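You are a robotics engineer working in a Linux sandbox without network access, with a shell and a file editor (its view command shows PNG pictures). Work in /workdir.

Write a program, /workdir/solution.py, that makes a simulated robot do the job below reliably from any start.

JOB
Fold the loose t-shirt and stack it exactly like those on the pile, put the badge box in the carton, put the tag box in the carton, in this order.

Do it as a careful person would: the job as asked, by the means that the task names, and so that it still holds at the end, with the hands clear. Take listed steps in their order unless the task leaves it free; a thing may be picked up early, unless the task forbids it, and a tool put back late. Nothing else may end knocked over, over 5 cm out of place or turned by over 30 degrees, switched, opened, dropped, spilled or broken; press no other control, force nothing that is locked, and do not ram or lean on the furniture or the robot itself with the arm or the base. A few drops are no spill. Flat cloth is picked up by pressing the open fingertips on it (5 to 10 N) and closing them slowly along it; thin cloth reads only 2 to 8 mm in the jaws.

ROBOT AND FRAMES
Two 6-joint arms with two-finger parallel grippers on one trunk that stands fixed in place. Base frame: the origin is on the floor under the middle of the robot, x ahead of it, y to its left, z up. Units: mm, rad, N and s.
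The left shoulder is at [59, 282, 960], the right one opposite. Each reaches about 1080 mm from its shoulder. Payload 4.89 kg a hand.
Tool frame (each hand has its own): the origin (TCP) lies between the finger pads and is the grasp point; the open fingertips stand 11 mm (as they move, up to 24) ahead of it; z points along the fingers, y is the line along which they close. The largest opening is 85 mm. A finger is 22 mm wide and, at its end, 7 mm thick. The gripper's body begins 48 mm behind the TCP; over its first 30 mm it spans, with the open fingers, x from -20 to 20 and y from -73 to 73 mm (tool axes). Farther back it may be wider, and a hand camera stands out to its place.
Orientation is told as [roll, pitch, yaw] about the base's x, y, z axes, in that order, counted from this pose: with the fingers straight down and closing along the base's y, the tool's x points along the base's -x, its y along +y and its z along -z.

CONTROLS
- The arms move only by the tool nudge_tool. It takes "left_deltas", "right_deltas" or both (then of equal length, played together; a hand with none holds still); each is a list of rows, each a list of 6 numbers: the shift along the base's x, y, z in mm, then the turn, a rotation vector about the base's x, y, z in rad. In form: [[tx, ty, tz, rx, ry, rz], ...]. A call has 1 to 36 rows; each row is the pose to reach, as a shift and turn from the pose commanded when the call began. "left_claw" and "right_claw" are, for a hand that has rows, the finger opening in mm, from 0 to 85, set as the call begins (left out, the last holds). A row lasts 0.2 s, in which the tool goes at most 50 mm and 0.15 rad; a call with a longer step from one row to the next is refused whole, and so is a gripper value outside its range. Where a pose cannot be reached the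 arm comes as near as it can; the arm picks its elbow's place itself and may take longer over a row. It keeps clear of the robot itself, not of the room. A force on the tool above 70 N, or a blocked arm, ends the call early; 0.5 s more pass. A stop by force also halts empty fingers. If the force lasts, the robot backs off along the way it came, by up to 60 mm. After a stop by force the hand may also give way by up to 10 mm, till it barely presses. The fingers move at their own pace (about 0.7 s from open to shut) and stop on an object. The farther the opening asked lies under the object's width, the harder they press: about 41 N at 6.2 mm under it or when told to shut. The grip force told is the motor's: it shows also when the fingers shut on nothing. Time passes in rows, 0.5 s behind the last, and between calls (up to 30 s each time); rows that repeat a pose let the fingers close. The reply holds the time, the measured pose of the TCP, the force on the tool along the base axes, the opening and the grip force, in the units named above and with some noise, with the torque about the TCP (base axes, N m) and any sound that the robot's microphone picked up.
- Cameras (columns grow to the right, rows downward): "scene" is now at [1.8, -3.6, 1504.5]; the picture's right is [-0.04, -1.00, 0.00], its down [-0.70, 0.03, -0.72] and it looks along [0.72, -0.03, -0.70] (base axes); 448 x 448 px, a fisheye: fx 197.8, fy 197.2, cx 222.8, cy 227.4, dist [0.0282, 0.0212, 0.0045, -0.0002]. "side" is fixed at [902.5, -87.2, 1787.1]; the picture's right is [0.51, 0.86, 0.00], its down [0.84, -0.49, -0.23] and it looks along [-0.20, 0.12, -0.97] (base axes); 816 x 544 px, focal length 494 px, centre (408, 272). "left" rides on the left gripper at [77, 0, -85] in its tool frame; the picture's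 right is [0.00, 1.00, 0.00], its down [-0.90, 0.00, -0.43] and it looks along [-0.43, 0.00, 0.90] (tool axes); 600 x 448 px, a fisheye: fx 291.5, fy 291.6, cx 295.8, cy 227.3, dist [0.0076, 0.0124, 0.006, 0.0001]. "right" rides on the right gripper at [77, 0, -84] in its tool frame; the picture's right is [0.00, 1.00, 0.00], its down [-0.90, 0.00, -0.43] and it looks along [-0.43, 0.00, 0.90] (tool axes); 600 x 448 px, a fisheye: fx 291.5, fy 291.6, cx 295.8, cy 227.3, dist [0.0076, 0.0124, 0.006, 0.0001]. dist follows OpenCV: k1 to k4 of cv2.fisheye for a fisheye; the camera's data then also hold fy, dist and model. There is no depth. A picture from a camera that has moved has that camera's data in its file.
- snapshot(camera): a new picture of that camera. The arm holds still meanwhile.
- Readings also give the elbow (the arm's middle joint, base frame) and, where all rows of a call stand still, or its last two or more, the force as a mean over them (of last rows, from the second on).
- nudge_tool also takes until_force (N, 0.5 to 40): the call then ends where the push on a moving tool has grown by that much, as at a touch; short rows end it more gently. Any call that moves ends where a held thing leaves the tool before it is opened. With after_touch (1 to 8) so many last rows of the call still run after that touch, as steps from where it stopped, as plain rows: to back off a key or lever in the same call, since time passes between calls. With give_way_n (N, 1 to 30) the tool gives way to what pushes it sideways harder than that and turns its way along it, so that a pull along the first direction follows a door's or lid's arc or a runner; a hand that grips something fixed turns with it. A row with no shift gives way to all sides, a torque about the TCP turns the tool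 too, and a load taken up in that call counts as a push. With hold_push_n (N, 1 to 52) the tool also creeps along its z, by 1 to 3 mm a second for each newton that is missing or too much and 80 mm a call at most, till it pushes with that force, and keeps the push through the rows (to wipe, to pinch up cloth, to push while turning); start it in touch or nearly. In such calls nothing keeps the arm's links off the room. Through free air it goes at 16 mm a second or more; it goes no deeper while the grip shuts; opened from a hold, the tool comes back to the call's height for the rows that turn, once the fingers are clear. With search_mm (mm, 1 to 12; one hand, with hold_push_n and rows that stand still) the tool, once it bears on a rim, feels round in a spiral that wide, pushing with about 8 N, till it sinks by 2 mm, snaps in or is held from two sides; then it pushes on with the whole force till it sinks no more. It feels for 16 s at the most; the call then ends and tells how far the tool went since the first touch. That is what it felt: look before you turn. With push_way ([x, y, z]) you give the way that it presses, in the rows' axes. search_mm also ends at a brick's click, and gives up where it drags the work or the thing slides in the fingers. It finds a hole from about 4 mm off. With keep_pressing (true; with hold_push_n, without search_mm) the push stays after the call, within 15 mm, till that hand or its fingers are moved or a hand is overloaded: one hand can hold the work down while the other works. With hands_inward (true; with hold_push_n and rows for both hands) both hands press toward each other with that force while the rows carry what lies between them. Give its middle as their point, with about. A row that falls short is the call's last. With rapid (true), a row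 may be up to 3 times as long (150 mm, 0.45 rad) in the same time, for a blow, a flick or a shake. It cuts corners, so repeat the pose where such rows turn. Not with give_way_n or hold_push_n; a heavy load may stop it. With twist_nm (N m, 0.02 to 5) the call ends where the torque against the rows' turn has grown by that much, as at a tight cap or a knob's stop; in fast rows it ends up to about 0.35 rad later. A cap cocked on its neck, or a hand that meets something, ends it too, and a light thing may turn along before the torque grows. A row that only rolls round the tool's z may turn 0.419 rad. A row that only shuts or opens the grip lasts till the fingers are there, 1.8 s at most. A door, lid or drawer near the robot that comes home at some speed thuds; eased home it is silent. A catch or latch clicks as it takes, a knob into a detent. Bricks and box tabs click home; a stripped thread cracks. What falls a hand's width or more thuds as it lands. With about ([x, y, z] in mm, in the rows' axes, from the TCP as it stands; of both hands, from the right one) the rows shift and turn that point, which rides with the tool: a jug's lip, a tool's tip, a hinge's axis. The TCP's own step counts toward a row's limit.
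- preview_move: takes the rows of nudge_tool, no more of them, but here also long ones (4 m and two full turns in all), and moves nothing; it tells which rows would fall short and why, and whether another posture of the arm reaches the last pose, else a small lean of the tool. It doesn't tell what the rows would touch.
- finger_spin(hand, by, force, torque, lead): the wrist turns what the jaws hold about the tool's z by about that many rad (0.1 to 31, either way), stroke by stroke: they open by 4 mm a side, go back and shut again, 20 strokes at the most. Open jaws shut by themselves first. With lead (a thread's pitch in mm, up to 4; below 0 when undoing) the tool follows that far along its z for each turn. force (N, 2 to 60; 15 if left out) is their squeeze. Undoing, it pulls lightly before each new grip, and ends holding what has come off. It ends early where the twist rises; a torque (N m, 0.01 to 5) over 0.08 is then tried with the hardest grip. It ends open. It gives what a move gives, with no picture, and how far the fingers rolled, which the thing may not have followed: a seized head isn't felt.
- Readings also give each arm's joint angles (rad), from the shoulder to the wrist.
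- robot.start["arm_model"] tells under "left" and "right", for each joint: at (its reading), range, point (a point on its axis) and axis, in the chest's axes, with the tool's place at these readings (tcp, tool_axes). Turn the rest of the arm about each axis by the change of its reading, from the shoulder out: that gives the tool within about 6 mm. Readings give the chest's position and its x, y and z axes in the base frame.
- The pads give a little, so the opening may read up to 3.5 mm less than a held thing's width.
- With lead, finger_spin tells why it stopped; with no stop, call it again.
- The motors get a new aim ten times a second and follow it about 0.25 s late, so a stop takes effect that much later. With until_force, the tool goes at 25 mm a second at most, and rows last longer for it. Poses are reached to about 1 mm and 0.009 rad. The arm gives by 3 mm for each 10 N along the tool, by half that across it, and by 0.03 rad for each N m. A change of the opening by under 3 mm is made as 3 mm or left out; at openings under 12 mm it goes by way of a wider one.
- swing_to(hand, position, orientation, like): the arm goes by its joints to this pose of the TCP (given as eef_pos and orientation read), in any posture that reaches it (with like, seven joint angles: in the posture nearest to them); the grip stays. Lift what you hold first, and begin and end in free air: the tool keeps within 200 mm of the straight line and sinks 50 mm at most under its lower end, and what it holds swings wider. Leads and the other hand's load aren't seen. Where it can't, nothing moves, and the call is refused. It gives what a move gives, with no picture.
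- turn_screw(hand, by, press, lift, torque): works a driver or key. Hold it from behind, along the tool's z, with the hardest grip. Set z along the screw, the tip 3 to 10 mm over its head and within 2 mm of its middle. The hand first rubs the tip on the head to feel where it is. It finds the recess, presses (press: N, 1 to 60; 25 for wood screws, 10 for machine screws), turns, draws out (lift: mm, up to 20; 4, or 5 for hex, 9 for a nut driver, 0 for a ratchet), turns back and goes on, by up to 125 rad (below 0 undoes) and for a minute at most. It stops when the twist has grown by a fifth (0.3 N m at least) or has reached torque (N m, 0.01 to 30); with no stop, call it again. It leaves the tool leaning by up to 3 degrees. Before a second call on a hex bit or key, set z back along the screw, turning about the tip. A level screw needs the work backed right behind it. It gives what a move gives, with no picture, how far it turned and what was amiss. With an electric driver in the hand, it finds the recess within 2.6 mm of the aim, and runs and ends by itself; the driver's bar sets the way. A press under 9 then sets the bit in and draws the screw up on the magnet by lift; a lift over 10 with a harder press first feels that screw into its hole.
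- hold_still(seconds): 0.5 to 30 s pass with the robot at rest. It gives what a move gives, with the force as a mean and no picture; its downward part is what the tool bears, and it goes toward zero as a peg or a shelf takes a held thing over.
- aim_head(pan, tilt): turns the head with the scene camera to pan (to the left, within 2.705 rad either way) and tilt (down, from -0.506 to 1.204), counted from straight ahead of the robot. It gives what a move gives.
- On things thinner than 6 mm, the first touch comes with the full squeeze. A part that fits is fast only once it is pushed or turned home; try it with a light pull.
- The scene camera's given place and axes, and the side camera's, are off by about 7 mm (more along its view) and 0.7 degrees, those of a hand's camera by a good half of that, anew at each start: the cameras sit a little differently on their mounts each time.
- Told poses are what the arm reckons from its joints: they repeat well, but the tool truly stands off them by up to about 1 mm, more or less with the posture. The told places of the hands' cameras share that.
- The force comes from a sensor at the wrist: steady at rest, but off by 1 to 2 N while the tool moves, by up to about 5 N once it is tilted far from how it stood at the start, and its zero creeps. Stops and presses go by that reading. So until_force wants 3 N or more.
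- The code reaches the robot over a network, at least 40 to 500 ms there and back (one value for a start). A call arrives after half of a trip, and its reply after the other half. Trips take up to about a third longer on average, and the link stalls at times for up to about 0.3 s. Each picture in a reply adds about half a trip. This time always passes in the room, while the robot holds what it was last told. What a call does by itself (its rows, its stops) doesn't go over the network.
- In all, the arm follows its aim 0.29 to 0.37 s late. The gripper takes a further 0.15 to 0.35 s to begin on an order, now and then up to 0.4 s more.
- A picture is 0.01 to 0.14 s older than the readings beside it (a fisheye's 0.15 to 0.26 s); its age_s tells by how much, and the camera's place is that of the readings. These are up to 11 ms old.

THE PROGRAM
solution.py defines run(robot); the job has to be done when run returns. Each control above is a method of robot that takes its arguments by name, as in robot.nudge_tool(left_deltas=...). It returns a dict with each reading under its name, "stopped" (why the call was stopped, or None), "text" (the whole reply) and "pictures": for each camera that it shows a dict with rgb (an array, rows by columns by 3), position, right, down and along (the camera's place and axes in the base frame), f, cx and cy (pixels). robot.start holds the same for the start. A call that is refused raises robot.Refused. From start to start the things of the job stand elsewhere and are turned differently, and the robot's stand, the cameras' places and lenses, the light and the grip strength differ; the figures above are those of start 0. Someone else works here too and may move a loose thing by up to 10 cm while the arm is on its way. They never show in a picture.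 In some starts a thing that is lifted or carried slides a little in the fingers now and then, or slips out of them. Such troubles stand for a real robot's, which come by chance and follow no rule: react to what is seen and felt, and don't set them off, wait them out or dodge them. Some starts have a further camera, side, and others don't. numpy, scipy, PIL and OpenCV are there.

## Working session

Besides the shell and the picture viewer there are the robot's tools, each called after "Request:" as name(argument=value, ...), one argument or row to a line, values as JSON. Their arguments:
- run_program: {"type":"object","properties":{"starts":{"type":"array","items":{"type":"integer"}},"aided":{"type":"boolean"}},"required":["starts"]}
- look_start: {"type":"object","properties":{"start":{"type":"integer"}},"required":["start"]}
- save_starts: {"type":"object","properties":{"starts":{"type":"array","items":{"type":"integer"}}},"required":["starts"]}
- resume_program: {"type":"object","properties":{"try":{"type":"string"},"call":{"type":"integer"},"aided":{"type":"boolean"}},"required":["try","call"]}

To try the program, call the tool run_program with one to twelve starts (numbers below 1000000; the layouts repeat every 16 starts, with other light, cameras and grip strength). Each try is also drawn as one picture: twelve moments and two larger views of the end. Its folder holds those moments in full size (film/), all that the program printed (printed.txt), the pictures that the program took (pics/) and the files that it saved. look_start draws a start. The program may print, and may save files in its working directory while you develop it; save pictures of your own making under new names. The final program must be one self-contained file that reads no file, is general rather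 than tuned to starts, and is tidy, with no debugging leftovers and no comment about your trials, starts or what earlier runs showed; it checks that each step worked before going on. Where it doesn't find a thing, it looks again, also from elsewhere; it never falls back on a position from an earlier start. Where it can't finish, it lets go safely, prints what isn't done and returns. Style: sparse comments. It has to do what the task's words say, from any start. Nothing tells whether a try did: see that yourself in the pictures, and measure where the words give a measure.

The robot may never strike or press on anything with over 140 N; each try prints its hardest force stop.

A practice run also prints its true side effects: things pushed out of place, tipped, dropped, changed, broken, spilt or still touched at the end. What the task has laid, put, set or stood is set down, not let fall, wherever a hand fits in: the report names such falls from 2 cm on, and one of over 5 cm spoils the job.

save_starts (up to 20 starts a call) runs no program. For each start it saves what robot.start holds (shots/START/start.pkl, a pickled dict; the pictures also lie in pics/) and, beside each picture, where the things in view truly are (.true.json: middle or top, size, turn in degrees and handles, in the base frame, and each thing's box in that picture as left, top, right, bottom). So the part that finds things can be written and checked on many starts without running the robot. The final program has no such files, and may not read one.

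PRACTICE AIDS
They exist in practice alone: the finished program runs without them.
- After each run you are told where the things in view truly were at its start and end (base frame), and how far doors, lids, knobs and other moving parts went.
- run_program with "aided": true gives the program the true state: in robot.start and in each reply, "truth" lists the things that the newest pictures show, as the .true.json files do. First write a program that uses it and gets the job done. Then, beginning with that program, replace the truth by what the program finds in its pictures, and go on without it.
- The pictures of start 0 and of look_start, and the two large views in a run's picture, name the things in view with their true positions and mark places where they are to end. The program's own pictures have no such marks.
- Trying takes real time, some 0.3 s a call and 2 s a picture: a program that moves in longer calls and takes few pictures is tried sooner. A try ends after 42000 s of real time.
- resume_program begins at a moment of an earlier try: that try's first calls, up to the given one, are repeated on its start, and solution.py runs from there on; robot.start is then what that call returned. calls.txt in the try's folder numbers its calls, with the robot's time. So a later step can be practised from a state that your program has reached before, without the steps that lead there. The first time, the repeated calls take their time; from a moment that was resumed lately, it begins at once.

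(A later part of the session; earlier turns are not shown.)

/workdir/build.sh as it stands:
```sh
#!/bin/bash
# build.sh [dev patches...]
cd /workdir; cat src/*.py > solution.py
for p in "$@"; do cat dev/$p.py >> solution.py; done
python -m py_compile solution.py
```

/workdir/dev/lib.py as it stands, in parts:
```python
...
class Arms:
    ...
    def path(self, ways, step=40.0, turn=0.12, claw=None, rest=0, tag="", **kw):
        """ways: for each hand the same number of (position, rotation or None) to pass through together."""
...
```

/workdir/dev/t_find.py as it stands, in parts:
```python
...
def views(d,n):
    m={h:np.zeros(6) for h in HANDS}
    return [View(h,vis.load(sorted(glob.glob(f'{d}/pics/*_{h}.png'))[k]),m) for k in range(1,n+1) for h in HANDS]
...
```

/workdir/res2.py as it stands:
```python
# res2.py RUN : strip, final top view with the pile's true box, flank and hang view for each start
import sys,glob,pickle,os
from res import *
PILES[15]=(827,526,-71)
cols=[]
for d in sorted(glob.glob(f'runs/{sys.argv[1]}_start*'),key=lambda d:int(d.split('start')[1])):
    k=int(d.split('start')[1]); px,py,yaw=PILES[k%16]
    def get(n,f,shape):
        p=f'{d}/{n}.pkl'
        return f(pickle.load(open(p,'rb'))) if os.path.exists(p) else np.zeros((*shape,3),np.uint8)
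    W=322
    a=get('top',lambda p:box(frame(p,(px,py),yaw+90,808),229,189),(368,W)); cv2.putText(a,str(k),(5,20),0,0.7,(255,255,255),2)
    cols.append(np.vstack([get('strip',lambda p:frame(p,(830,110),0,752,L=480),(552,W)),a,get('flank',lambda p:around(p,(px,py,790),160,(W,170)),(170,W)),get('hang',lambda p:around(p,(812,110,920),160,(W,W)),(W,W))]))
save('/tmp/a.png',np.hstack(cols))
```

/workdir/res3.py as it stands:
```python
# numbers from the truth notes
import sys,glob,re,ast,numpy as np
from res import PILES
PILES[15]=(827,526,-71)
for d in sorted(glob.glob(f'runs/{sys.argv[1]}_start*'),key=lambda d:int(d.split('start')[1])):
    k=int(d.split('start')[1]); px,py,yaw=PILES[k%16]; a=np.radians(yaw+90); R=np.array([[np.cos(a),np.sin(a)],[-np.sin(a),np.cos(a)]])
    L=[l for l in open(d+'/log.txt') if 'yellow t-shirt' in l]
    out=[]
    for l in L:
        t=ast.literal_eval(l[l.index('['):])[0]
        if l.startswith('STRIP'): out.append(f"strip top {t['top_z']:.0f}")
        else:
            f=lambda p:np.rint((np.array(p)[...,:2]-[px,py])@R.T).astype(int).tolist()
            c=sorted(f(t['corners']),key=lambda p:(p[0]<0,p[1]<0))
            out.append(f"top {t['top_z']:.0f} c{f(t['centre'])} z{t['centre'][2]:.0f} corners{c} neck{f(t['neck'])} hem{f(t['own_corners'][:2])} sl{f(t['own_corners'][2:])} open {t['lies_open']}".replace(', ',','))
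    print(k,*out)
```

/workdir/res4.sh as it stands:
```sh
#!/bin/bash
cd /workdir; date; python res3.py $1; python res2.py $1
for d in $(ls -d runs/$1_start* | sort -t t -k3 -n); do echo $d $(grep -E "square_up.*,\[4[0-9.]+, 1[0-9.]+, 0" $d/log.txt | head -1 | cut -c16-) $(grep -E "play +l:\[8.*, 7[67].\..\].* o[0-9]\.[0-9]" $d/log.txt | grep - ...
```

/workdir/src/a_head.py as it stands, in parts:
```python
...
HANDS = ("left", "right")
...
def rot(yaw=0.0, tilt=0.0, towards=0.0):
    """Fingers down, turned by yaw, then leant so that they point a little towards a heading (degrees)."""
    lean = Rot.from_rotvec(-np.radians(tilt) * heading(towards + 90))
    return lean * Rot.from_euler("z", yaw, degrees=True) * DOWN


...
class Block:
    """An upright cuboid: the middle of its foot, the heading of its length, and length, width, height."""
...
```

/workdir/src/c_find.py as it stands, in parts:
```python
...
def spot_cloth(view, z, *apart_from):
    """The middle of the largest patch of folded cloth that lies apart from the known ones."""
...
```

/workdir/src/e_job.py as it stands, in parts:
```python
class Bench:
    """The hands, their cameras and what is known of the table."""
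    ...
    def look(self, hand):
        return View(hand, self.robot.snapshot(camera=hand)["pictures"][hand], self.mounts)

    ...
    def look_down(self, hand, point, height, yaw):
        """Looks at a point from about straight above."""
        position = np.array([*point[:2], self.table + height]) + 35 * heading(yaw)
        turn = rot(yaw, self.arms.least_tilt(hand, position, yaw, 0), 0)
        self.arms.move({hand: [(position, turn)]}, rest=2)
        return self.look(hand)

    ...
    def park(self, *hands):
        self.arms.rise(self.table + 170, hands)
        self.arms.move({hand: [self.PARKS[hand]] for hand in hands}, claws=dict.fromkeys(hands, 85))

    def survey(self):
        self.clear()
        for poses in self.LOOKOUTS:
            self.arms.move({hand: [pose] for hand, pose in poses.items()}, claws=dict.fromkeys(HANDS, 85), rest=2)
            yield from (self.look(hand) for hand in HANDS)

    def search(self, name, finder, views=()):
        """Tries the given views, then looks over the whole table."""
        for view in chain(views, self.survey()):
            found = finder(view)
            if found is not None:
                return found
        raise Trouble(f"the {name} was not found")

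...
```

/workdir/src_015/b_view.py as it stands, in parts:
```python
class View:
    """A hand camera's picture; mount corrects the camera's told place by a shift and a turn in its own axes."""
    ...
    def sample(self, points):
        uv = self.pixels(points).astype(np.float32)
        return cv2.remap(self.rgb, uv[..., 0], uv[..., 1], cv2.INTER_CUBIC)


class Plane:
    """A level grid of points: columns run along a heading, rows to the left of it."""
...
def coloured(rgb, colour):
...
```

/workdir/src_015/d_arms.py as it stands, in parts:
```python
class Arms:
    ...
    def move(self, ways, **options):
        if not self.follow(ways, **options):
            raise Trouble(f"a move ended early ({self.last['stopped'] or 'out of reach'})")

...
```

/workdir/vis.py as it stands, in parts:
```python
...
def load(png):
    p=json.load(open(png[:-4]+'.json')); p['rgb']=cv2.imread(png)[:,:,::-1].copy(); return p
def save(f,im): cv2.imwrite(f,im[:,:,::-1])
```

Request:
run_program(
  starts=[4,7,8,9,10,13],
  aided=true,
)

```text
start 4: the program ran to its end; ended at 103 s after 52 calls; force stops 0; side effects: none; picture: runs/018_start4/film.png
truly, at the start (base frame, mm): yellow t-shirt middle [841.0, 99.0, 747.0], its own corners (two of the hem, then the upper outer ends) [[610.0, 265.0, 747.0], [610.0, -68.0, 747.0], [956.0, -154.0, 748.0], [956.0, 351.0, 748.0]], the middle of its top edge [1044.0, 99.0, 747.0], 100% lying open; badge box middle [725.0, -143.0, 758.0], turned -99.0 degrees; order carton top [892.0, -336.0, 749.0], turned -60.0 degrees; tag box middle [824.0, 316.0, 758.0], turned -97.0 degrees; folded yellow t-shirt middle [774.0, 520.0, 776.0], turned -101.0 degrees; folded yellow t-shirt middle [772.0, 519.0, 755.0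], turned -103.0 degrees
truly, at the end (base frame, mm): yellow t-shirt middle [763.0, 520.0, 803.0], its own corners (two of the hem, then the upper outer ends) [[817.0, 527.0, 798.0], [826.0, 526.0, 798.0], [809.0, 548.0, 800.0], [810.0, 446.0, 802.0]], the middle of its top edge [879.0, 504.0, 797.0], 26% lying open; badge box middle [725.0, -143.0, 758.0], turned -99.0 degrees; order carton top [892.0, -336.0, 749.0], turned -60.0 degrees; tag box middle [824.0, 316.0, 758.0], turned -97.0 degrees; folded yellow t-shirt middle [774.0, 520.0, 776.0], turned -101.0 degrees; folded yellow t-shirt middle [772.0, 519.0, 755.0], turned -103.0 degrees; carton middle [892.0, -336.0, 767.0], turned -60.0 degrees

start 7: the program ran to its end; ended at 102 s after 48 calls; force stops 0; side effects: none; picture: runs/018_start7/film.png
truly, at the start (base frame, mm): yellow t-shirt middle [841.0, 99.0, 747.0], its own corners (two of the hem, then the upper outer ends) [[610.0, 266.0, 747.0], [610.0, -67.0, 747.0], [956.0, -153.0, 748.0], [956.0, 351.0, 748.0]], the middle of its top edge [1044.0, 99.0, 747.0], 100% lying open; badge box middle [767.0, -171.0, 758.0], turned -82.0 degrees; order carton top [851.0, -327.0, 749.0], turned -87.0 degrees; tag box middle [780.0, 321.0, 758.0], turned -92.0 degrees; carton middle [851.0, -327.0, 767.0], turned -87.0 degrees
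truly, at the end (base frame, mm): yellow t-shirt middle [933.0, 505.0, 801.0], its own corners (two of the hem, then the upper outer ends) [[1007.0, 522.0, 799.0], [998.0, 534.0, 804.0], [976.0, 581.0, 799.0], [1001.0, 455.0, 811.0]], the middle of its top edge [1037.0, 543.0, 788.0], 25% lying open; badge box middle [767.0, -171.0, 758.0], turned -82.0 degrees; order carton top [851.0, -327.0, 749.0], turned -87.0 degrees; tag box middle [780.0, 321.0, 758.0], turned -92.0 degrees; folded yellow t-shirt middle [938.0, 502.0, 776.0], turned -74.0 degrees; folded yellow t-shirt middle [937.0, 510.0, 755.0], turned -77.0 degrees; carton middle [851.0, -327.0, 767.0], turned -87.0 degrees

start 8: the program ran to its end; ended at 92 s after 48 calls; force stops 0; side effects: none; picture: runs/018_start8/film.png
truly, at the start (base frame, mm): yellow t-shirt middle [841.0, 99.0, 747.0], its own corners (two of the hem, then the upper outer ends) [[610.0, 266.0, 747.0], [610.0, -67.0, 747.0], [956.0, -153.0, 748.0], [956.0, 351.0, 748.0]], the middle of its top edge [1044.0, 99.0, 747.0], 100% lying open; badge box middle [857.0, -179.0, 758.0], turned -94.0 degrees; order carton top [913.0, -331.0, 749.0], turned -85.0 degrees; tag box middle [747.0, 312.0, 758.0], turned -125.0 degrees; folded yellow t-shirt middle [971.0, 482.0, 776.0], turned -111.0 degrees; folded yellow t-shirt middle [970.0, 490.0, 755.0], turned -114.0 degrees; carton middle [913.0, -331.0, 767.0], turned -85.0 degrees
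truly, at the end (base frame, mm): yellow t-shirt middle [968.0, 481.0, 801.0], its own corners (two of the hem, then the upper outer ends) [[1031.0, 448.0, 790.0], [1038.0, 457.0, 798.0], [1049.0, 514.0, 798.0], [994.0, 405.0, 805.0]], the middle of its top edge [1077.0, 442.0, 793.0], 26% lying open; badge box middle [857.0, -179.0, 758.0], turned -94.0 degrees; order carton top [913.0, -331.0, 749.0], turned -85.0 degrees; tag box middle [747.0, 312.0, 758.0], turned -125.0 degrees; folded yellow t-shirt middle [971.0, 482.0, 776.0], turned -111.0 degrees; folded yellow t-shirt middle [969.0, 490.0, 755.0], turned -114.0 degrees; carton middle [913.0, -331.0, 767.0], turned -85.0 degrees

start 9: the program ran to its end; ended at 114 s after 52 calls; force stops 0; side effects: none; picture: runs/018_start9/film.png
truly, at the start (base frame, mm): yellow t-shirt middle [841.0, 99.0, 747.0], its own corners (two of the hem, then the upper outer ends) [[610.0, 265.0, 747.0], [610.0, -68.0, 747.0], [956.0, -154.0, 748.0], [956.0, 351.0, 748.0]], the middle of its top edge [1044.0, 99.0, 747.0], 100% lying open; badge box middle [773.0, -164.0, 758.0], turned -74.0 degrees; order carton top [961.0, -299.0, 749.0], turned -88.0 degrees; tag box middle [755.0, 325.0, 758.0], turned -89.0 degrees; carton middle [961.0, -299.0, 767.0], turned -88.0 degrees
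truly, at the end (base frame, mm): yellow t-shirt middle [865.0, 497.0, 803.0], its own corners (two of the hem, then the upper outer ends) [[946.0, 487.0, 801.0], [956.0, 482.0, 800.0], [914.0, 535.0, 806.0], [887.0, 420.0, 804.0]], the middle of its top edge [965.0, 468.0, 789.0], 25% lying open; badge box middle [773.0, -164.0, 758.0], turned -74.0 degrees; order carton top [961.0, -299.0, 749.0], turned -88.0 degrees; tag box middle [755.0, 325.0, 758.0], turned -89.0 degrees; folded yellow t-shirt middle [878.0, 503.0, 776.0], turned -105.0 degrees; folded yellow t-shirt middle [876.0, 506.0, 755.0], turned -108.0 degrees

start 10: the program ran to its end; ended at 30 s after 16 calls; force stops 0; side effects: order tee is still touched; picture: runs/018_start10/film.png
truly, at the start (base frame, mm): yellow t-shirt middle [841.0, 99.0, 747.0], its own corners (two of the hem, then the upper outer ends) [[610.0, 265.0, 747.0], [610.0, -68.0, 747.0], [956.0, -154.0, 748.0], [956.0, 351.0, 748.0]], the middle of its top edge [1044.0, 99.0, 747.0], 100% lying open; badge box middle [853.0, -163.0, 758.0], turned -106.0 degrees; order carton top [958.0, -293.0, 749.0], turned -92.0 degrees; tag box middle [736.0, 347.0, 758.0], turned -58.0 degrees; carton middle [958.0, -293.0, 767.0], turned -92.0 degrees; folded yellow t-shirt middle [887.0, 528.0, 776.0], turned -98.0 degrees; folded yellow t-shirt middle [885.0, 525.0, 755.0], turned -101.0 degrees
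truly, at the end (base frame, mm): yellow t-shirt middle [836.0, 126.0, 789.0], its own corners (two of the hem, then the upper outer ends) [[617.0, 171.0, 784.0], [606.0, 16.0, 748.0], [952.0, -79.0, 747.0], [948.0, 223.0, 746.0]], the middle of its top edge [1015.0, 168.0, 768.0], 61% lying open; badge box middle [853.0, -163.0, 758.0], turned -106.0 degrees; order carton top [958.0, -293.0, 749.0], turned -92.0 degrees; tag box middle [736.0, 347.0, 758.0], turned -58.0 degrees; folded yellow t-shirt middle [887.0, 528.0, 776.0], turned -98.0 degrees; folded yellow t-shirt middle [885.0, 525.0, 755.0], turned -101.0 degrees
stopped a move ended early (out of reach)

start 13: the program ran to its end; ended at 93 s after 48 calls; force stops 0; side effects: none; picture: runs/018_start13/film.png
truly, at the start (base frame, mm): yellow t-shirt middle [841.0, 99.0, 747.0], its own corners (two of the hem, then the upper outer ends) [[610.0, 265.0, 747.0], [610.0, -68.0, 747.0], [956.0, -154.0, 748.0], [956.0, 351.0, 748.0]], the middle of its top edge [1044.0, 99.0, 747.0], 100% lying open; badge box middle [823.0, -151.0, 758.0], turned -59.0 degrees; order carton top [875.0, -328.0, 749.0], turned -104.0 degrees; tag box middle [744.0, 316.0, 758.0], turned -100.0 degrees; carton middle [875.0, -328.0, 767.0], turned -104.0 degrees
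truly, at the end (base frame, mm): yellow t-shirt middle [846.0, 493.0, 802.0], its own corners (two of the hem, then the upper outer ends) [[916.0, 489.0, 792.0], [918.0, 499.0, 798.0], [903.0, 547.0, 808.0], [897.0, 422.0, 806.0]], the middle of its top edge [961.0, 495.0, 788.0], 26% lying open; badge box middle [823.0, -151.0, 758.0], turned -59.0 degrees; order carton top [875.0, -328.0, 749.0], turned -104.0 degrees; tag box middle [744.0, 316.0, 758.0], turned -100.0 degrees; folded yellow t-shirt middle [851.0, 489.0, 776.0], turned -94.0 degrees; folded yellow t-shirt middle [849.0, 488.0, 755.0], turned -97.0 degrees; carton middle [875.0, -328.0, 767.0], turned -104.0 degrees
```

```bash
cd /workdir && ./res4.sh 018; cut -c1-200 runs/018_start10/log.txt; cat runs/018_start10/calls.txt | cut -c1-300 | tail -4; grep -l "fold_sides.* ! " runs/*/log.txt
```

```text
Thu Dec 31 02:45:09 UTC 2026
4 strip top 769 top 826 c[-11,-2] z803 corners[[92,87],[109,-83],[-120,66],[-94,-92]] neck[106,4] hem[[41,15],[50,16]] sl[[29,34],[49,-66]] open 0.26
7 strip top 768 top 822 c[-4,4] z801 corners[[108,80],[108,-84],[-106,78],[-102,-74]] neck[106,12] hem[[72,0],[66,14]] sl[[58,65],[48,-63]] open 0.25
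8 strip top 765 top 820 c[-2,-2] z801 corners[[112,84],[105,-95],[-99,80],[-110,-68]] neck[113,1] hem[[68,-10],[72,1]] sl[[61,58],[49,-64]] open 0.26
9 strip top 766 top 828 c[-11,-9] z803 corners[[90,72],[93,-101],[-106,71],[-107,-85]] neck[93,-11] hem[[70,2],[81,0]] sl[[26,40],[30,-78]] open 0.25
10
13 strip top 768 top 822 c[-5,4] z802 corners[[107,89],[108,-84],[-106,81],[-104,-72]] neck[109,14] hem[[65,5],[66,15]] sl[[48,61],[51,-64]] open 0.26
runs/018_start4 B([825.0, 111.4, 751.0],-0.8,[444.0, 160.0, 0.0]) o6.4 o7.5 moved 0 > is_square True
runs/018_start7 B([831.0, 107.4, 751.3],-0.7,[442.0, 156.0, 0.0]) o7.9 moved 0 > is_square True
runs/018_start8 B([826.0, 112.0, 750.6],-1.0,[442.0, 160.0, 0.0]) o7.6 moved 0 > is_square True
runs/018_start9 B([828.5, 111.6, 750.9],-0.7,[432.0, 158.0, 0.0]) o6.8 o6.8 moved 0 > is_square True
runs/018_start10 moved 0 stopped a move ended early (out of reach)
runs/018_start13 B([830.0, 107.1, 751.2],-0.5,[447.0, 158.0, 0.0]) o8.1 moved 0 > is_square True
10 {} None
[   2.8     6] survey     l:[699.3, 230.3, 1129.8] F[0.1, 0.5, 1.4] o85.3 g0.0 r:[700.3, -59.4, 1129.8] F[-0.6, 0.2, 0.5] o85.3 g0.1  
[   5.8    15] survey     l:[829.6, 500.9, 1059.6] F[0.4, -0.4, 0.4] o85.3 g0.1 r:[830.1, -269.9, 1050.0] F[0.0, 0.1, 0.1] o85.3 g0.0  
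[  10.0    26] survey     l:[800.0, 300.2, 1059.9] F[0.1, 0.3, 0.4] o85.3 g0.1 r:[800.3, -99.6, 1059.5] F[-0.2, 0.1, -0.4] o85.3 g0.0  
   > calibrate 744.7345387960651
   > calibrate 743.658525020177
   > square_up B([831.4, 98.0, 743.7],0.1,[444.0, 331.0, 0.0])
   > find_shirt (B([831.4, 98.0, 743.7],0.1,[444.0, 331.0, 0.0]), np.int64(257), np.int64(198))
   > square_up B([789.3, 98.1, 743.7],-0.1,[360.0, 332.0, 0.0])
   > find_shirt (B([789.3, 98.1, 743.7],-0.1,[360.0, 332.0, 0.0]), np.int64(254), np.int64(81))
[  18.6    58] pinch      l:[924.1, 185.1, 781.7] F[0.4, 0.4, 2.8] o40.5 g0.1 r:[633.9, 170.7, 781.8] F[-0.4, -0.1, 0.5] o40.0 g0.1  
   > cloth_moved False
[  20.5    83] touch_down l:[924.3, 185.2, 771.5] F[0.3, -0.1, 3.4] o40.5 g0.1 ! stopped in row 4 (left hand): the force on the tool changed by as much as was asked; the commanded pose now li
[  22.1   124] touch_down r:[634.0, 170.6, 771.2] F[-0.4, -0.3, 1.4] o40.5 g0.3 ! stopped in row 4 (right hand): the force on the tool changed by as much as was asked; the commanded pose now l
[  28.0   354] set_claws  l:[926.4, 185.2, 772.6] F[0.8, 1.2, 10.3] o4.3 g6.3 r:[635.2, 171.0, 772.3] F[0.9, -0.1, 9.1] o3.6 g19.7  
[  29.8   410] fold_sides l:[920.5, 184.9, 893.3] F[0.5, 0.3, 2.4] o3.6 g5.7 r:[630.1, 170.0, 872.0] F[0.9, -0.1, -0.2] o3.6 g19.7 ! 
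13 20.5 s nudge_tool
14 22.1 s nudge_tool
15 28.0 s nudge_tool
16 29.8 s nudge_tool
runs/010_start42/log.txt
runs/018_start10/log.txt
```

View /tmp/a.png

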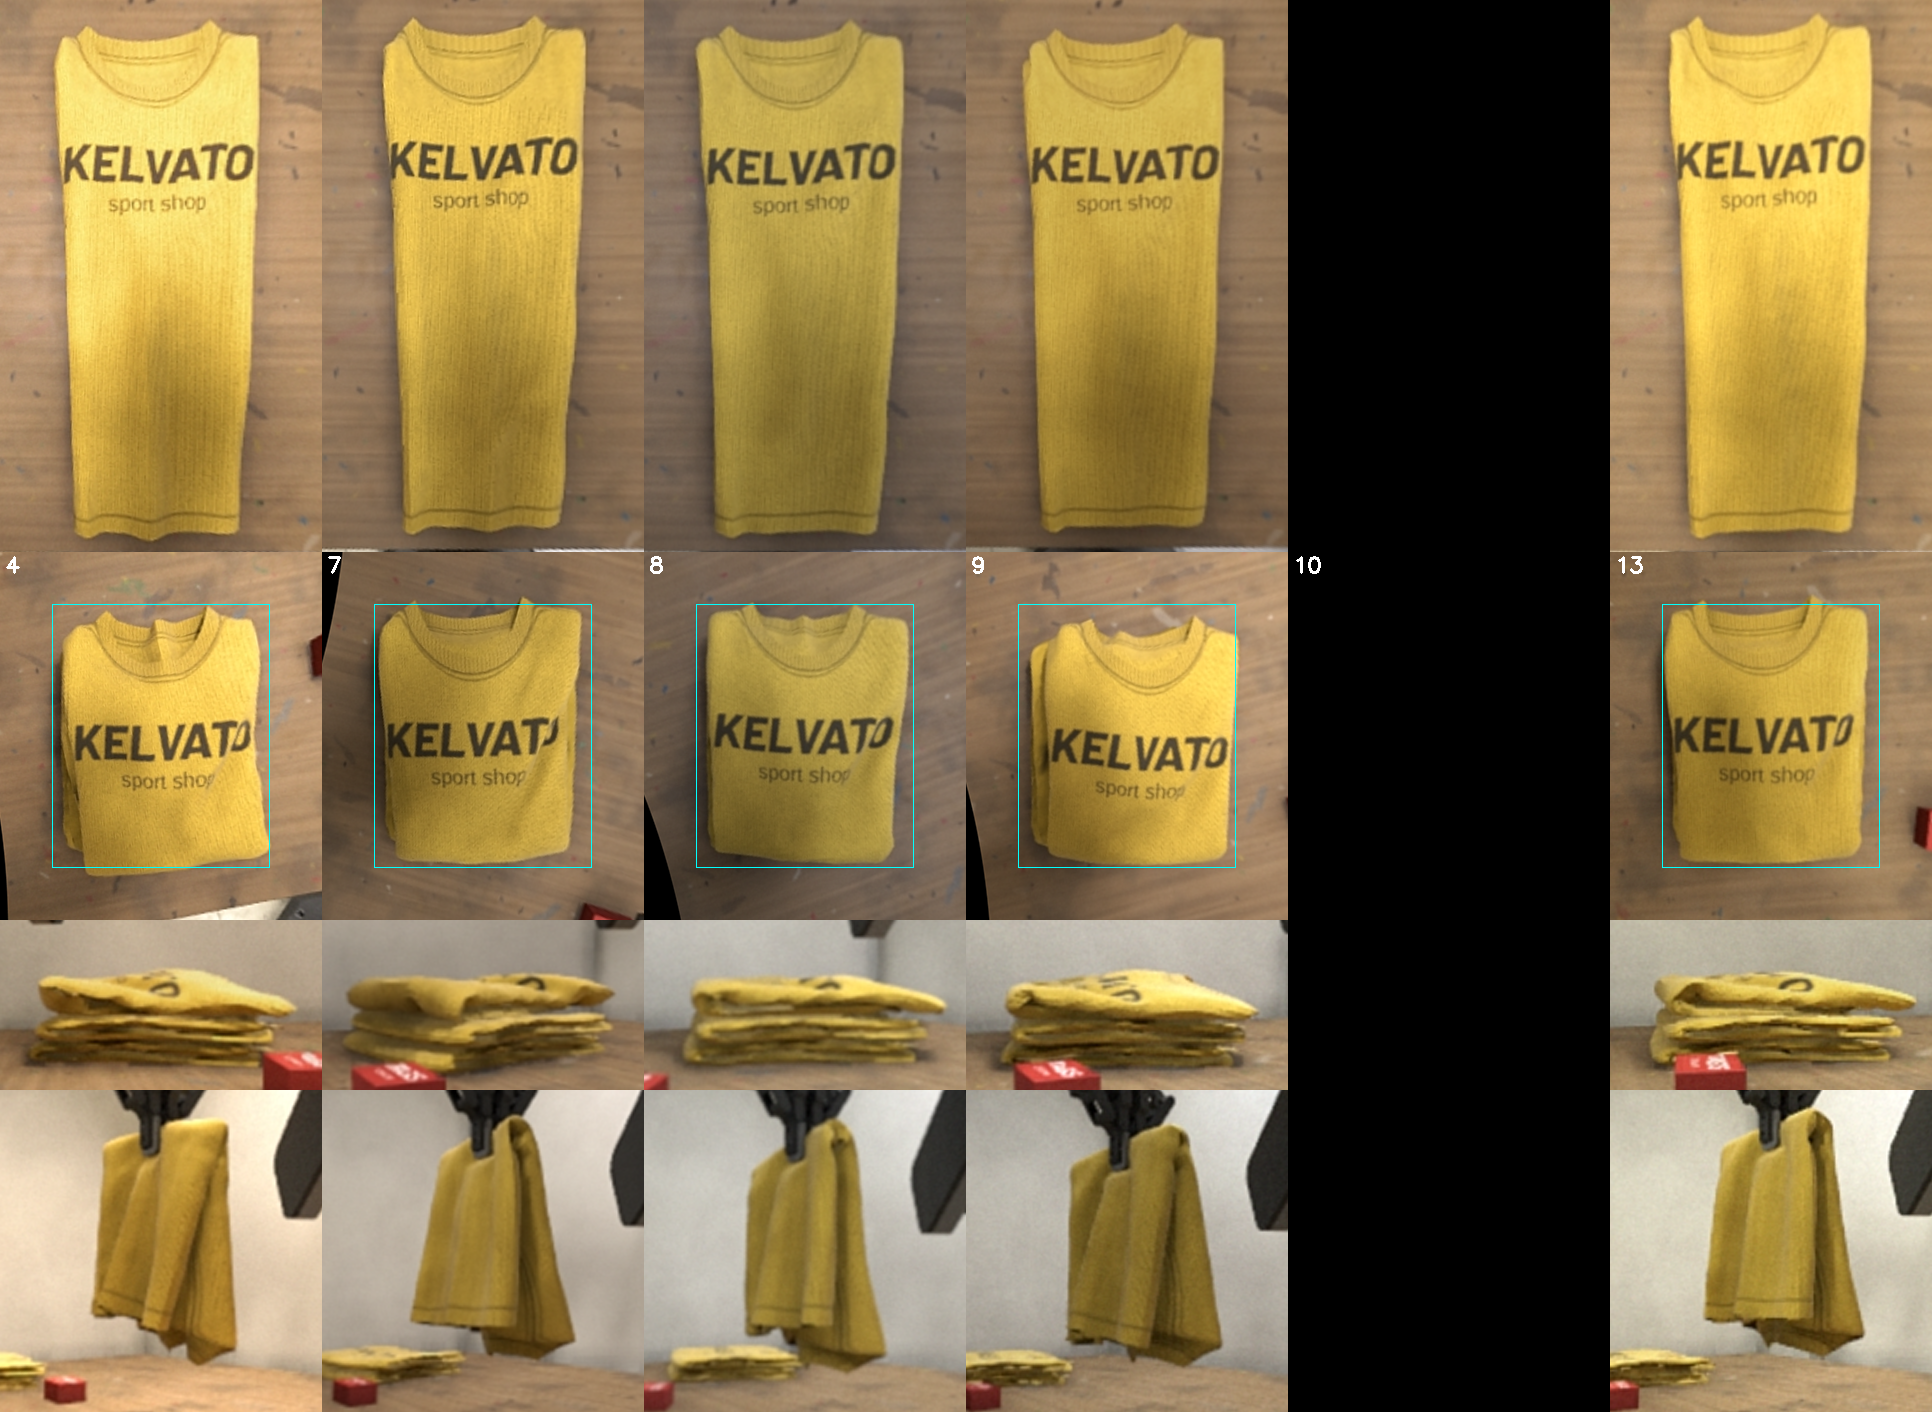

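```bash
cd /workdir && cat > dev/t_mask.py <<'EOF'
import sys,glob; sys.path.insert(0,'/workdir')
exec(''.join(open(f'src/{n}.py').read() for n in ('a_head','b_view','c_find')))
import vis
from PIL import Image
m={h:np.zeros(6) for h in HANDS}; out=[]
for f in sys.argv[1:]:
    v=View('left',vis.load(f),m); rgb=v.sample(Plane([835,98,745],680,680,2).points)
    r,g,b=cv2.split(cv2.GaussianBlur(rgb.astype(np.float32),(0,0),1.0)); t=(g-.4*r-.6*b)/(g+10)
    out.append(np.vstack([rgb,np.dstack([coloured(rgb,'yellow')*255]*3),np.dstack([np.clip(t*600,0,255).astype(np.uint8)]*3)]))
Image.fromarray(np.hstack(out)).save('/tmp/m.png')
EOF
python dev/t_mask.py runs/018_start10/pics/00{2_left,3_right}.png runs/018_start9/pics/00{2_left,3_right}.png $(ls runs/018_start9/pics/*_left.png | sed -n 5p)
```

```text
(no output)
```

View /tmp/m.png

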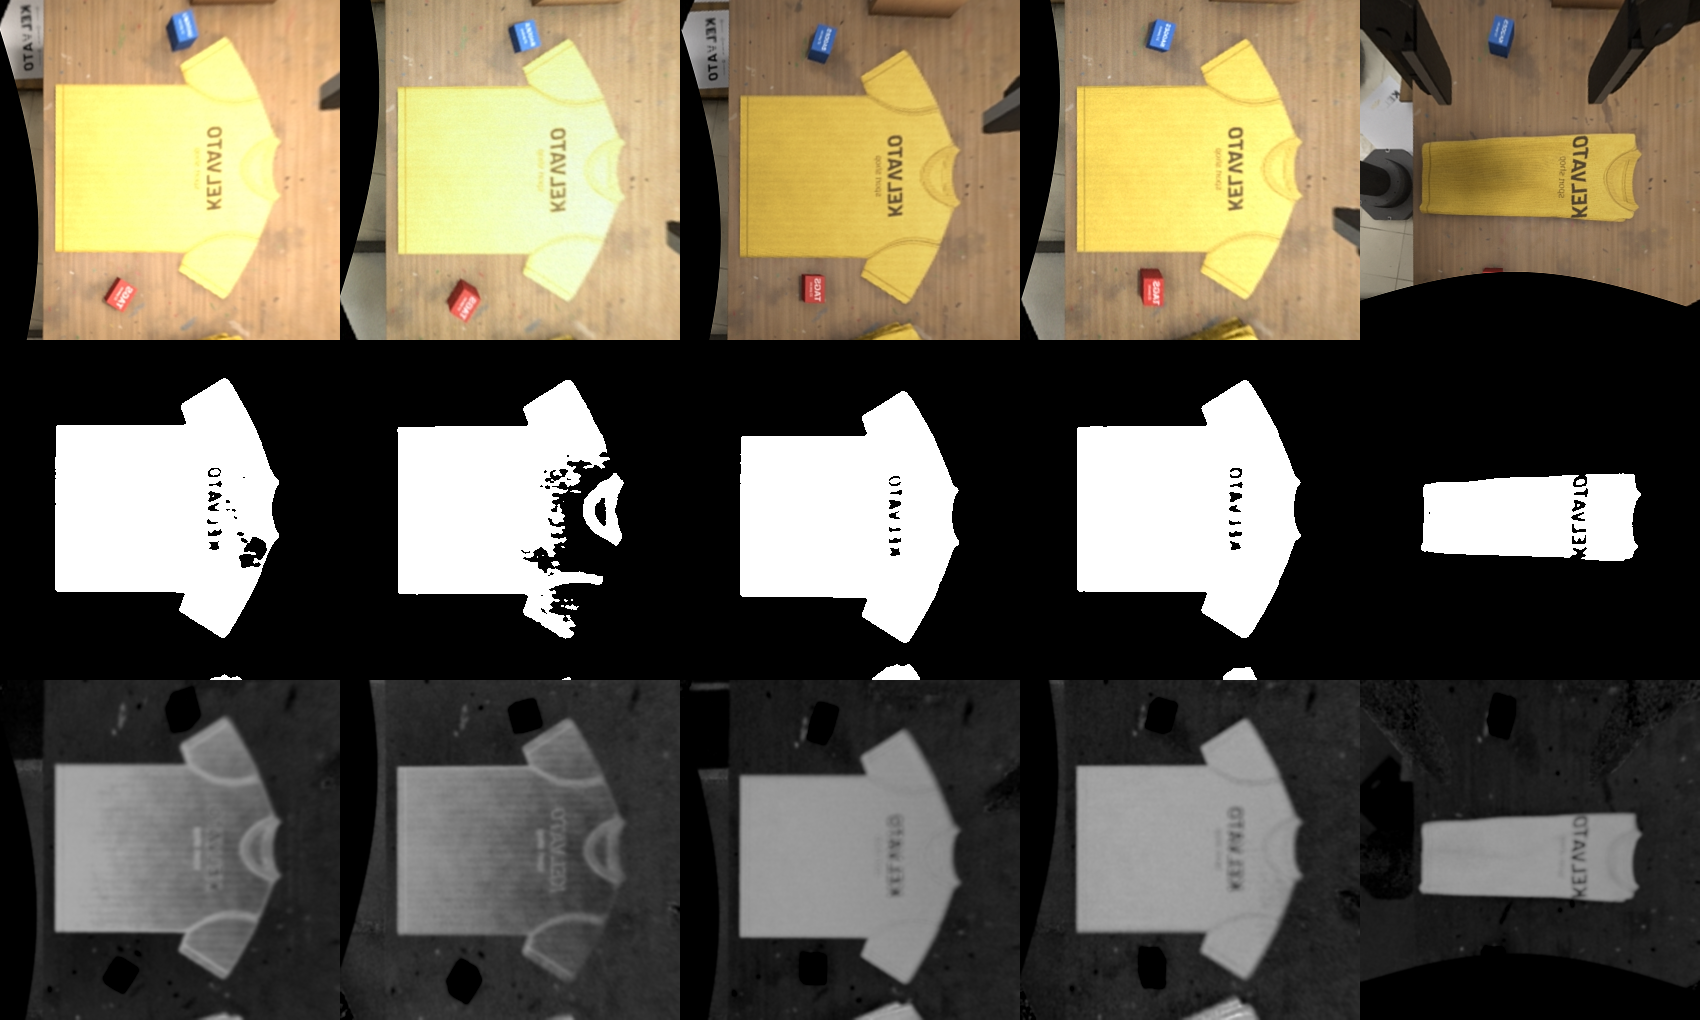

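Request:
save_starts(
  starts=[100,101,102,103,104,105,106,107,108,109,110,111,112,113,114,115,116,117,118,119],
)

```text
shots/100: start.pkl, pics/000_scene.true.json, pics/000_right.true.json, pics/000_left.true.json, pics/000_side.true.json
shots/101: start.pkl, pics/000_scene.true.json, pics/000_right.true.json, pics/000_left.true.json, pics/000_side.true.json
shots/102: start.pkl, pics/000_scene.true.json, pics/000_right.true.json, pics/000_left.true.json, pics/000_side.true.json
shots/103: start.pkl, pics/000_scene.true.json, pics/000_right.true.json, pics/000_left.true.json, pics/000_side.true.json
shots/104: start.pkl, pics/000_scene.true.json, pics/000_right.true.json, pics/000_left.true.json, pics/000_side.true.json
shots/105: start.pkl, pics/000_scene.true.json, pics/000_right.true.json, pics/000_left.true.json, pics/000_side.true.json
shots/106: start.pkl, pics/000_scene.true.json, pics/000_right.true.json, pics/000_left.true.json, pics/000_side.true.json
shots/107: start.pkl, pics/000_scene.true.json, pics/000_right.true.json, pics/000_left.true.json, pics/000_side.true.json
shots/108: start.pkl, pics/000_scene.true.json, pics/000_right.true.json, pics/000_left.true.json, pics/000_side.true.json
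shots/109: start.pkl, pics/000_scene.true.json, pics/000_right.true.json, pics/000_left.true.json, pics/000_side.true.json
shots/110: start.pkl, pics/000_scene.true.json, pics/000_right.true.json, pics/000_left.true.json, pics/000_side.true.json
shots/111: start.pkl, pics/000_scene.true.json, pics/000_right.true.json, pics/000_left.true.json, pics/000_side.true.json
shots/112: start.pkl, pics/000_scene.true.json, pics/000_right.true.json, pics/000_left.true.json, pics/000_side.true.json
shots/113: start.pkl, pics/000_scene.true.json, pics/000_right.true.json, pics/000_left.true.json, pics/000_side.true.json
shots/114: start.pkl, pics/000_scene.true.json, pics/000_right.true.json, pics/000_left.true.json, pics/000_side.true.json
shots/115: start.pkl, pics/000_scene.true.json, pics/000_right.true.json, pics/000_left.true.json, pics/000_side.true.json
shots/116: start.pkl, pics/000_scene.true.json, pics/000_right.true.json, pics/000_left.true.json, pics/000_side.true.json
shots/117: start.pkl, pics/000_scene.true.json, pics/000_right.true.json, pics/000_left.true.json, pics/000_side.true.json
shots/118: start.pkl, pics/000_scene.true.json, pics/000_right.true.json, pics/000_left.true.json, pics/000_side.true.json
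shots/119: start.pkl, pics/000_scene.true.json, pics/000_right.true.json, pics/000_left.true.json, pics/000_side.true.json
```

Request:
save_starts(
  starts=[120,121,122,123,124,125,126,127,128,129,130,131,132,133,134,135,136,137,138,139],
)

```text
shots/120: start.pkl, pics/000_scene.true.json, pics/000_right.true.json, pics/000_left.true.json, pics/000_side.true.json
shots/121: start.pkl, pics/000_scene.true.json, pics/000_right.true.json, pics/000_left.true.json, pics/000_side.true.json
shots/122: start.pkl, pics/000_scene.true.json, pics/000_right.true.json, pics/000_left.true.json, pics/000_side.true.json
shots/123: start.pkl, pics/000_scene.true.json, pics/000_right.true.json, pics/000_left.true.json, pics/000_side.true.json
shots/124: start.pkl, pics/000_scene.true.json, pics/000_right.true.json, pics/000_left.true.json, pics/000_side.true.json
shots/125: start.pkl, pics/000_scene.true.json, pics/000_right.true.json, pics/000_left.true.json, pics/000_side.true.json
shots/126: start.pkl, pics/000_scene.true.json, pics/000_right.true.json, pics/000_left.true.json, pics/000_side.true.json
shots/127: start.pkl, pics/000_scene.true.json, pics/000_right.true.json, pics/000_left.true.json, pics/000_side.true.json
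shots/128: start.pkl, pics/000_scene.true.json, pics/000_right.true.json, pics/000_left.true.json, pics/000_side.true.json
shots/129: start.pkl, pics/000_scene.true.json, pics/000_right.true.json, pics/000_left.true.json, pics/000_side.true.json
shots/130: start.pkl, pics/000_scene.true.json, pics/000_right.true.json, pics/000_left.true.json, pics/000_side.true.json
shots/131: start.pkl, pics/000_scene.true.json, pics/000_right.true.json, pics/000_left.true.json, pics/000_side.true.json
shots/132: start.pkl, pics/000_scene.true.json, pics/000_right.true.json, pics/000_left.true.json, pics/000_side.true.json
shots/133: start.pkl, pics/000_scene.true.json, pics/000_right.true.json, pics/000_left.true.json, pics/000_side.true.json
shots/134: start.pkl, pics/000_scene.true.json, pics/000_right.true.json, pics/000_left.true.json, pics/000_side.true.json
shots/135: start.pkl, pics/000_scene.true.json, pics/000_right.true.json, pics/000_left.true.json, pics/000_side.true.json
shots/136: start.pkl, pics/000_scene.true.json, pics/000_right.true.json, pics/000_left.true.json, pics/000_side.true.json
shots/137: start.pkl, pics/000_scene.true.json, pics/000_right.true.json, pics/000_left.true.json, pics/000_side.true.json
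shots/138: start.pkl, pics/000_scene.true.json, pics/000_right.true.json, pics/000_left.true.json, pics/000_side.true.json
shots/139: start.pkl, pics/000_scene.true.json, pics/000_right.true.json, pics/000_left.true.json, pics/000_side.true.json
```

Request:
save_starts(
  starts=[140,141,142,143,144,145,146,147,148,149,150,151,152,153,154,155,156,157,158,159],
)

```text
shots/140: start.pkl, pics/000_scene.true.json, pics/000_right.true.json, pics/000_left.true.json, pics/000_side.true.json
shots/141: start.pkl, pics/000_scene.true.json, pics/000_right.true.json, pics/000_left.true.json, pics/000_side.true.json
shots/142: start.pkl, pics/000_scene.true.json, pics/000_right.true.json, pics/000_left.true.json, pics/000_side.true.json
shots/143: start.pkl, pics/000_scene.true.json, pics/000_right.true.json, pics/000_left.true.json, pics/000_side.true.json
shots/144: start.pkl, pics/000_scene.true.json, pics/000_right.true.json, pics/000_left.true.json, pics/000_side.true.json
shots/145: start.pkl, pics/000_scene.true.json, pics/000_right.true.json, pics/000_left.true.json, pics/000_side.true.json
shots/146: start.pkl, pics/000_scene.true.json, pics/000_right.true.json, pics/000_left.true.json, pics/000_side.true.json
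shots/147: start.pkl, pics/000_scene.true.json, pics/000_right.true.json, pics/000_left.true.json, pics/000_side.true.json
shots/148: start.pkl, pics/000_scene.true.json, pics/000_right.true.json, pics/000_left.true.json, pics/000_side.true.json
shots/149: start.pkl, pics/000_scene.true.json, pics/000_right.true.json, pics/000_left.true.json, pics/000_side.true.json
shots/150: start.pkl, pics/000_scene.true.json, pics/000_right.true.json, pics/000_left.true.json, pics/000_side.true.json
shots/151: start.pkl, pics/000_scene.true.json, pics/000_right.true.json, pics/000_left.true.json, pics/000_side.true.json
shots/152: start.pkl, pics/000_scene.true.json, pics/000_right.true.json, pics/000_left.true.json, pics/000_side.true.json
shots/153: start.pkl, pics/000_scene.true.json, pics/000_right.true.json, pics/000_left.true.json, pics/000_side.true.json
shots/154: start.pkl, pics/000_scene.true.json, pics/000_right.true.json, pics/000_left.true.json, pics/000_side.true.json
shots/155: start.pkl, pics/000_scene.true.json, pics/000_right.true.json, pics/000_left.true.json, pics/000_side.true.json
shots/156: start.pkl, pics/000_scene.true.json, pics/000_right.true.json, pics/000_left.true.json, pics/000_side.true.json
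shots/157: start.pkl, pics/000_scene.true.json, pics/000_right.true.json, pics/000_left.true.json, pics/000_side.true.json
shots/158: start.pkl, pics/000_scene.true.json, pics/000_right.true.json, pics/000_left.true.json, pics/000_side.true.json
shots/159: start.pkl, pics/000_scene.true.json, pics/000_right.true.json, pics/000_left.true.json, pics/000_side.true.json
```

```bash
cd /workdir && cat > dev/t_light.py <<'EOF'
import sys,glob; sys.path.insert(0,'/workdir')
exec(''.join(open(f'src/{n}.py').read() for n in ('a_head','b_view','c_find')))
import vis
from PIL import Image
m={h:np.zeros(6) for h in HANDS}; rows=[]
for d in glob.glob('shots/*'):
    for h in HANDS:
        v=View(h,vis.load(f'{d}/pics/000_{h}.png'),m)
        c=v.sample(Plane([900,98,745],200,280,4).points).reshape(-1,3).astype(float); c=c[c.sum(1)>150]
        if len(c)<500: continue
        rows.append((np.percentile(c[:,2],90),np.median(c,0),d[6:],h,v))
rows.sort(key=lambda r:-r[0])
print([(r[2],r[3][0],int(r[0])) for r in rows[:24]]); print(len(rows))
dark=sorted(rows,key=lambda r:r[1].sum())[:4]; print([(r[2],r[3][0],r[1]) for r in dark])
cast=sorted(rows,key=lambda r:r[1][1]/r[1][0]); print([(r[2],r[3][0],r[1]) for r in cast[:4]])
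ims=[]
for r in rows[:12]+dark[:3]+cast[:3]:
    rgb=r[4].sample(Plane([870,98,745],700,1100,3.5).points); a=np.ascontiguousarray(np.vstack([rgb])); cv2.putText(a,r[2]+r[3][0],(3,18),0,0.6,(255,0,0),2); ims.append(a)
Image.fromarray(np.vstack([np.hstack(ims[i:i+9]) for i in (0,9)])).save('/tmp/m.png')
EOF
python dev/t_light.py
```

```text
[('152', 'r', 255), ('10', 'r', 255), ('102', 'r', 229), ('106', 'r', 206), ('4', 'r', 206), ('116', 'r', 196), ('125', 'r', 192), ('139', 'r', 192), ('10', 'l', 191), ('105', 'r', 185), ('118', 'r', 182), ('107', 'r', 182), ('131', 'r', 180), ('119', 'r', 175), ('9', 'r', 173), ('127', 'r', 173), ('106', 'l', 172), ('138', 'r', 170), ('148', 'l', 170), ('117', 'l', 169), ('133', 'r', 168), ('117', 'r', 166), ('5', 'r', 163), ('141', 'r', 162)]
151
[('1', 'l', array([181., 143.,  56.])), ('104', 'l', array([185., 147.,  64.])), ('110', 'l', array([183., 154.,  73.])), ('109', 'l', array([189., 161.,  71.]))]
[('1', 'l', array([181., 143.,  56.])), ('104', 'l', array([185., 147.,  64.])), ('146', 'l', array([244., 194.,  84.])), ('2', 'l', array([222., 178.,  73.]))]
```

View /tmp/m.png

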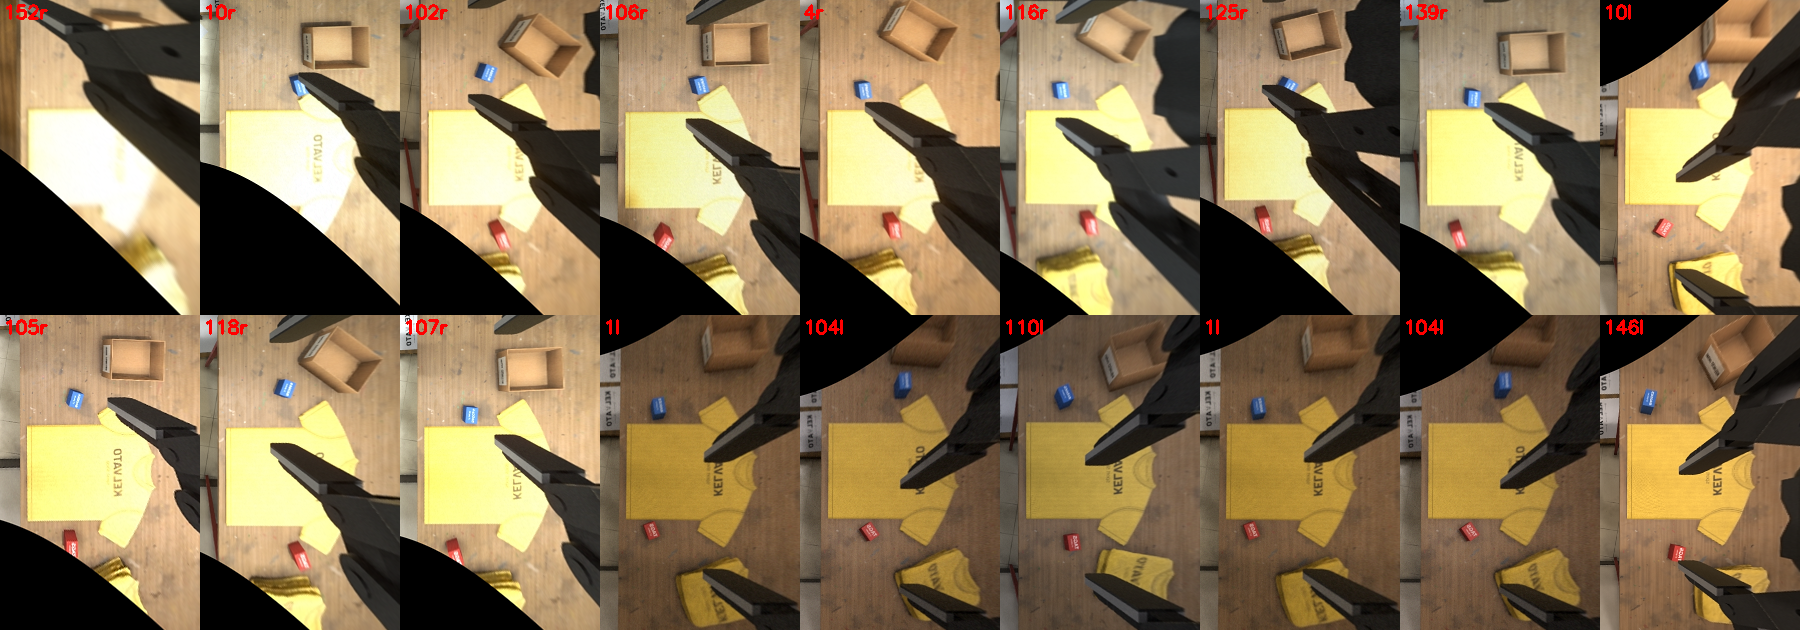

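```bash
cd /workdir && cat > dev/survey_only.py <<'EOF'


def run(robot):
    bench = Bench(robot)
    bench.views = views = list(bench.survey())
    bench.table = 745.0
    bench.arms.move({"left": [([803, 110, 1000], rot(-90))], "right": [Bench.PARKS["right"]]}, rest=2); bench.look("left")
    m = bench.search("pile", lambda v: spot_cloth(v, 770, Block([835, 98, 745], 0, [450, 340, 8])), views[2:3])
    for back in (-130, 0): bench.look_down("left", m + [back, 0, 0], 290, -90)
    bench.park("left")
    bench.look_down("right", np.array([920, -300, 0]), 220, 0)
    bench.look_down("right", np.array([835, 98, 0]), 330, 90)
EOF
./build.sh survey_only
```

```text
(no output)
```

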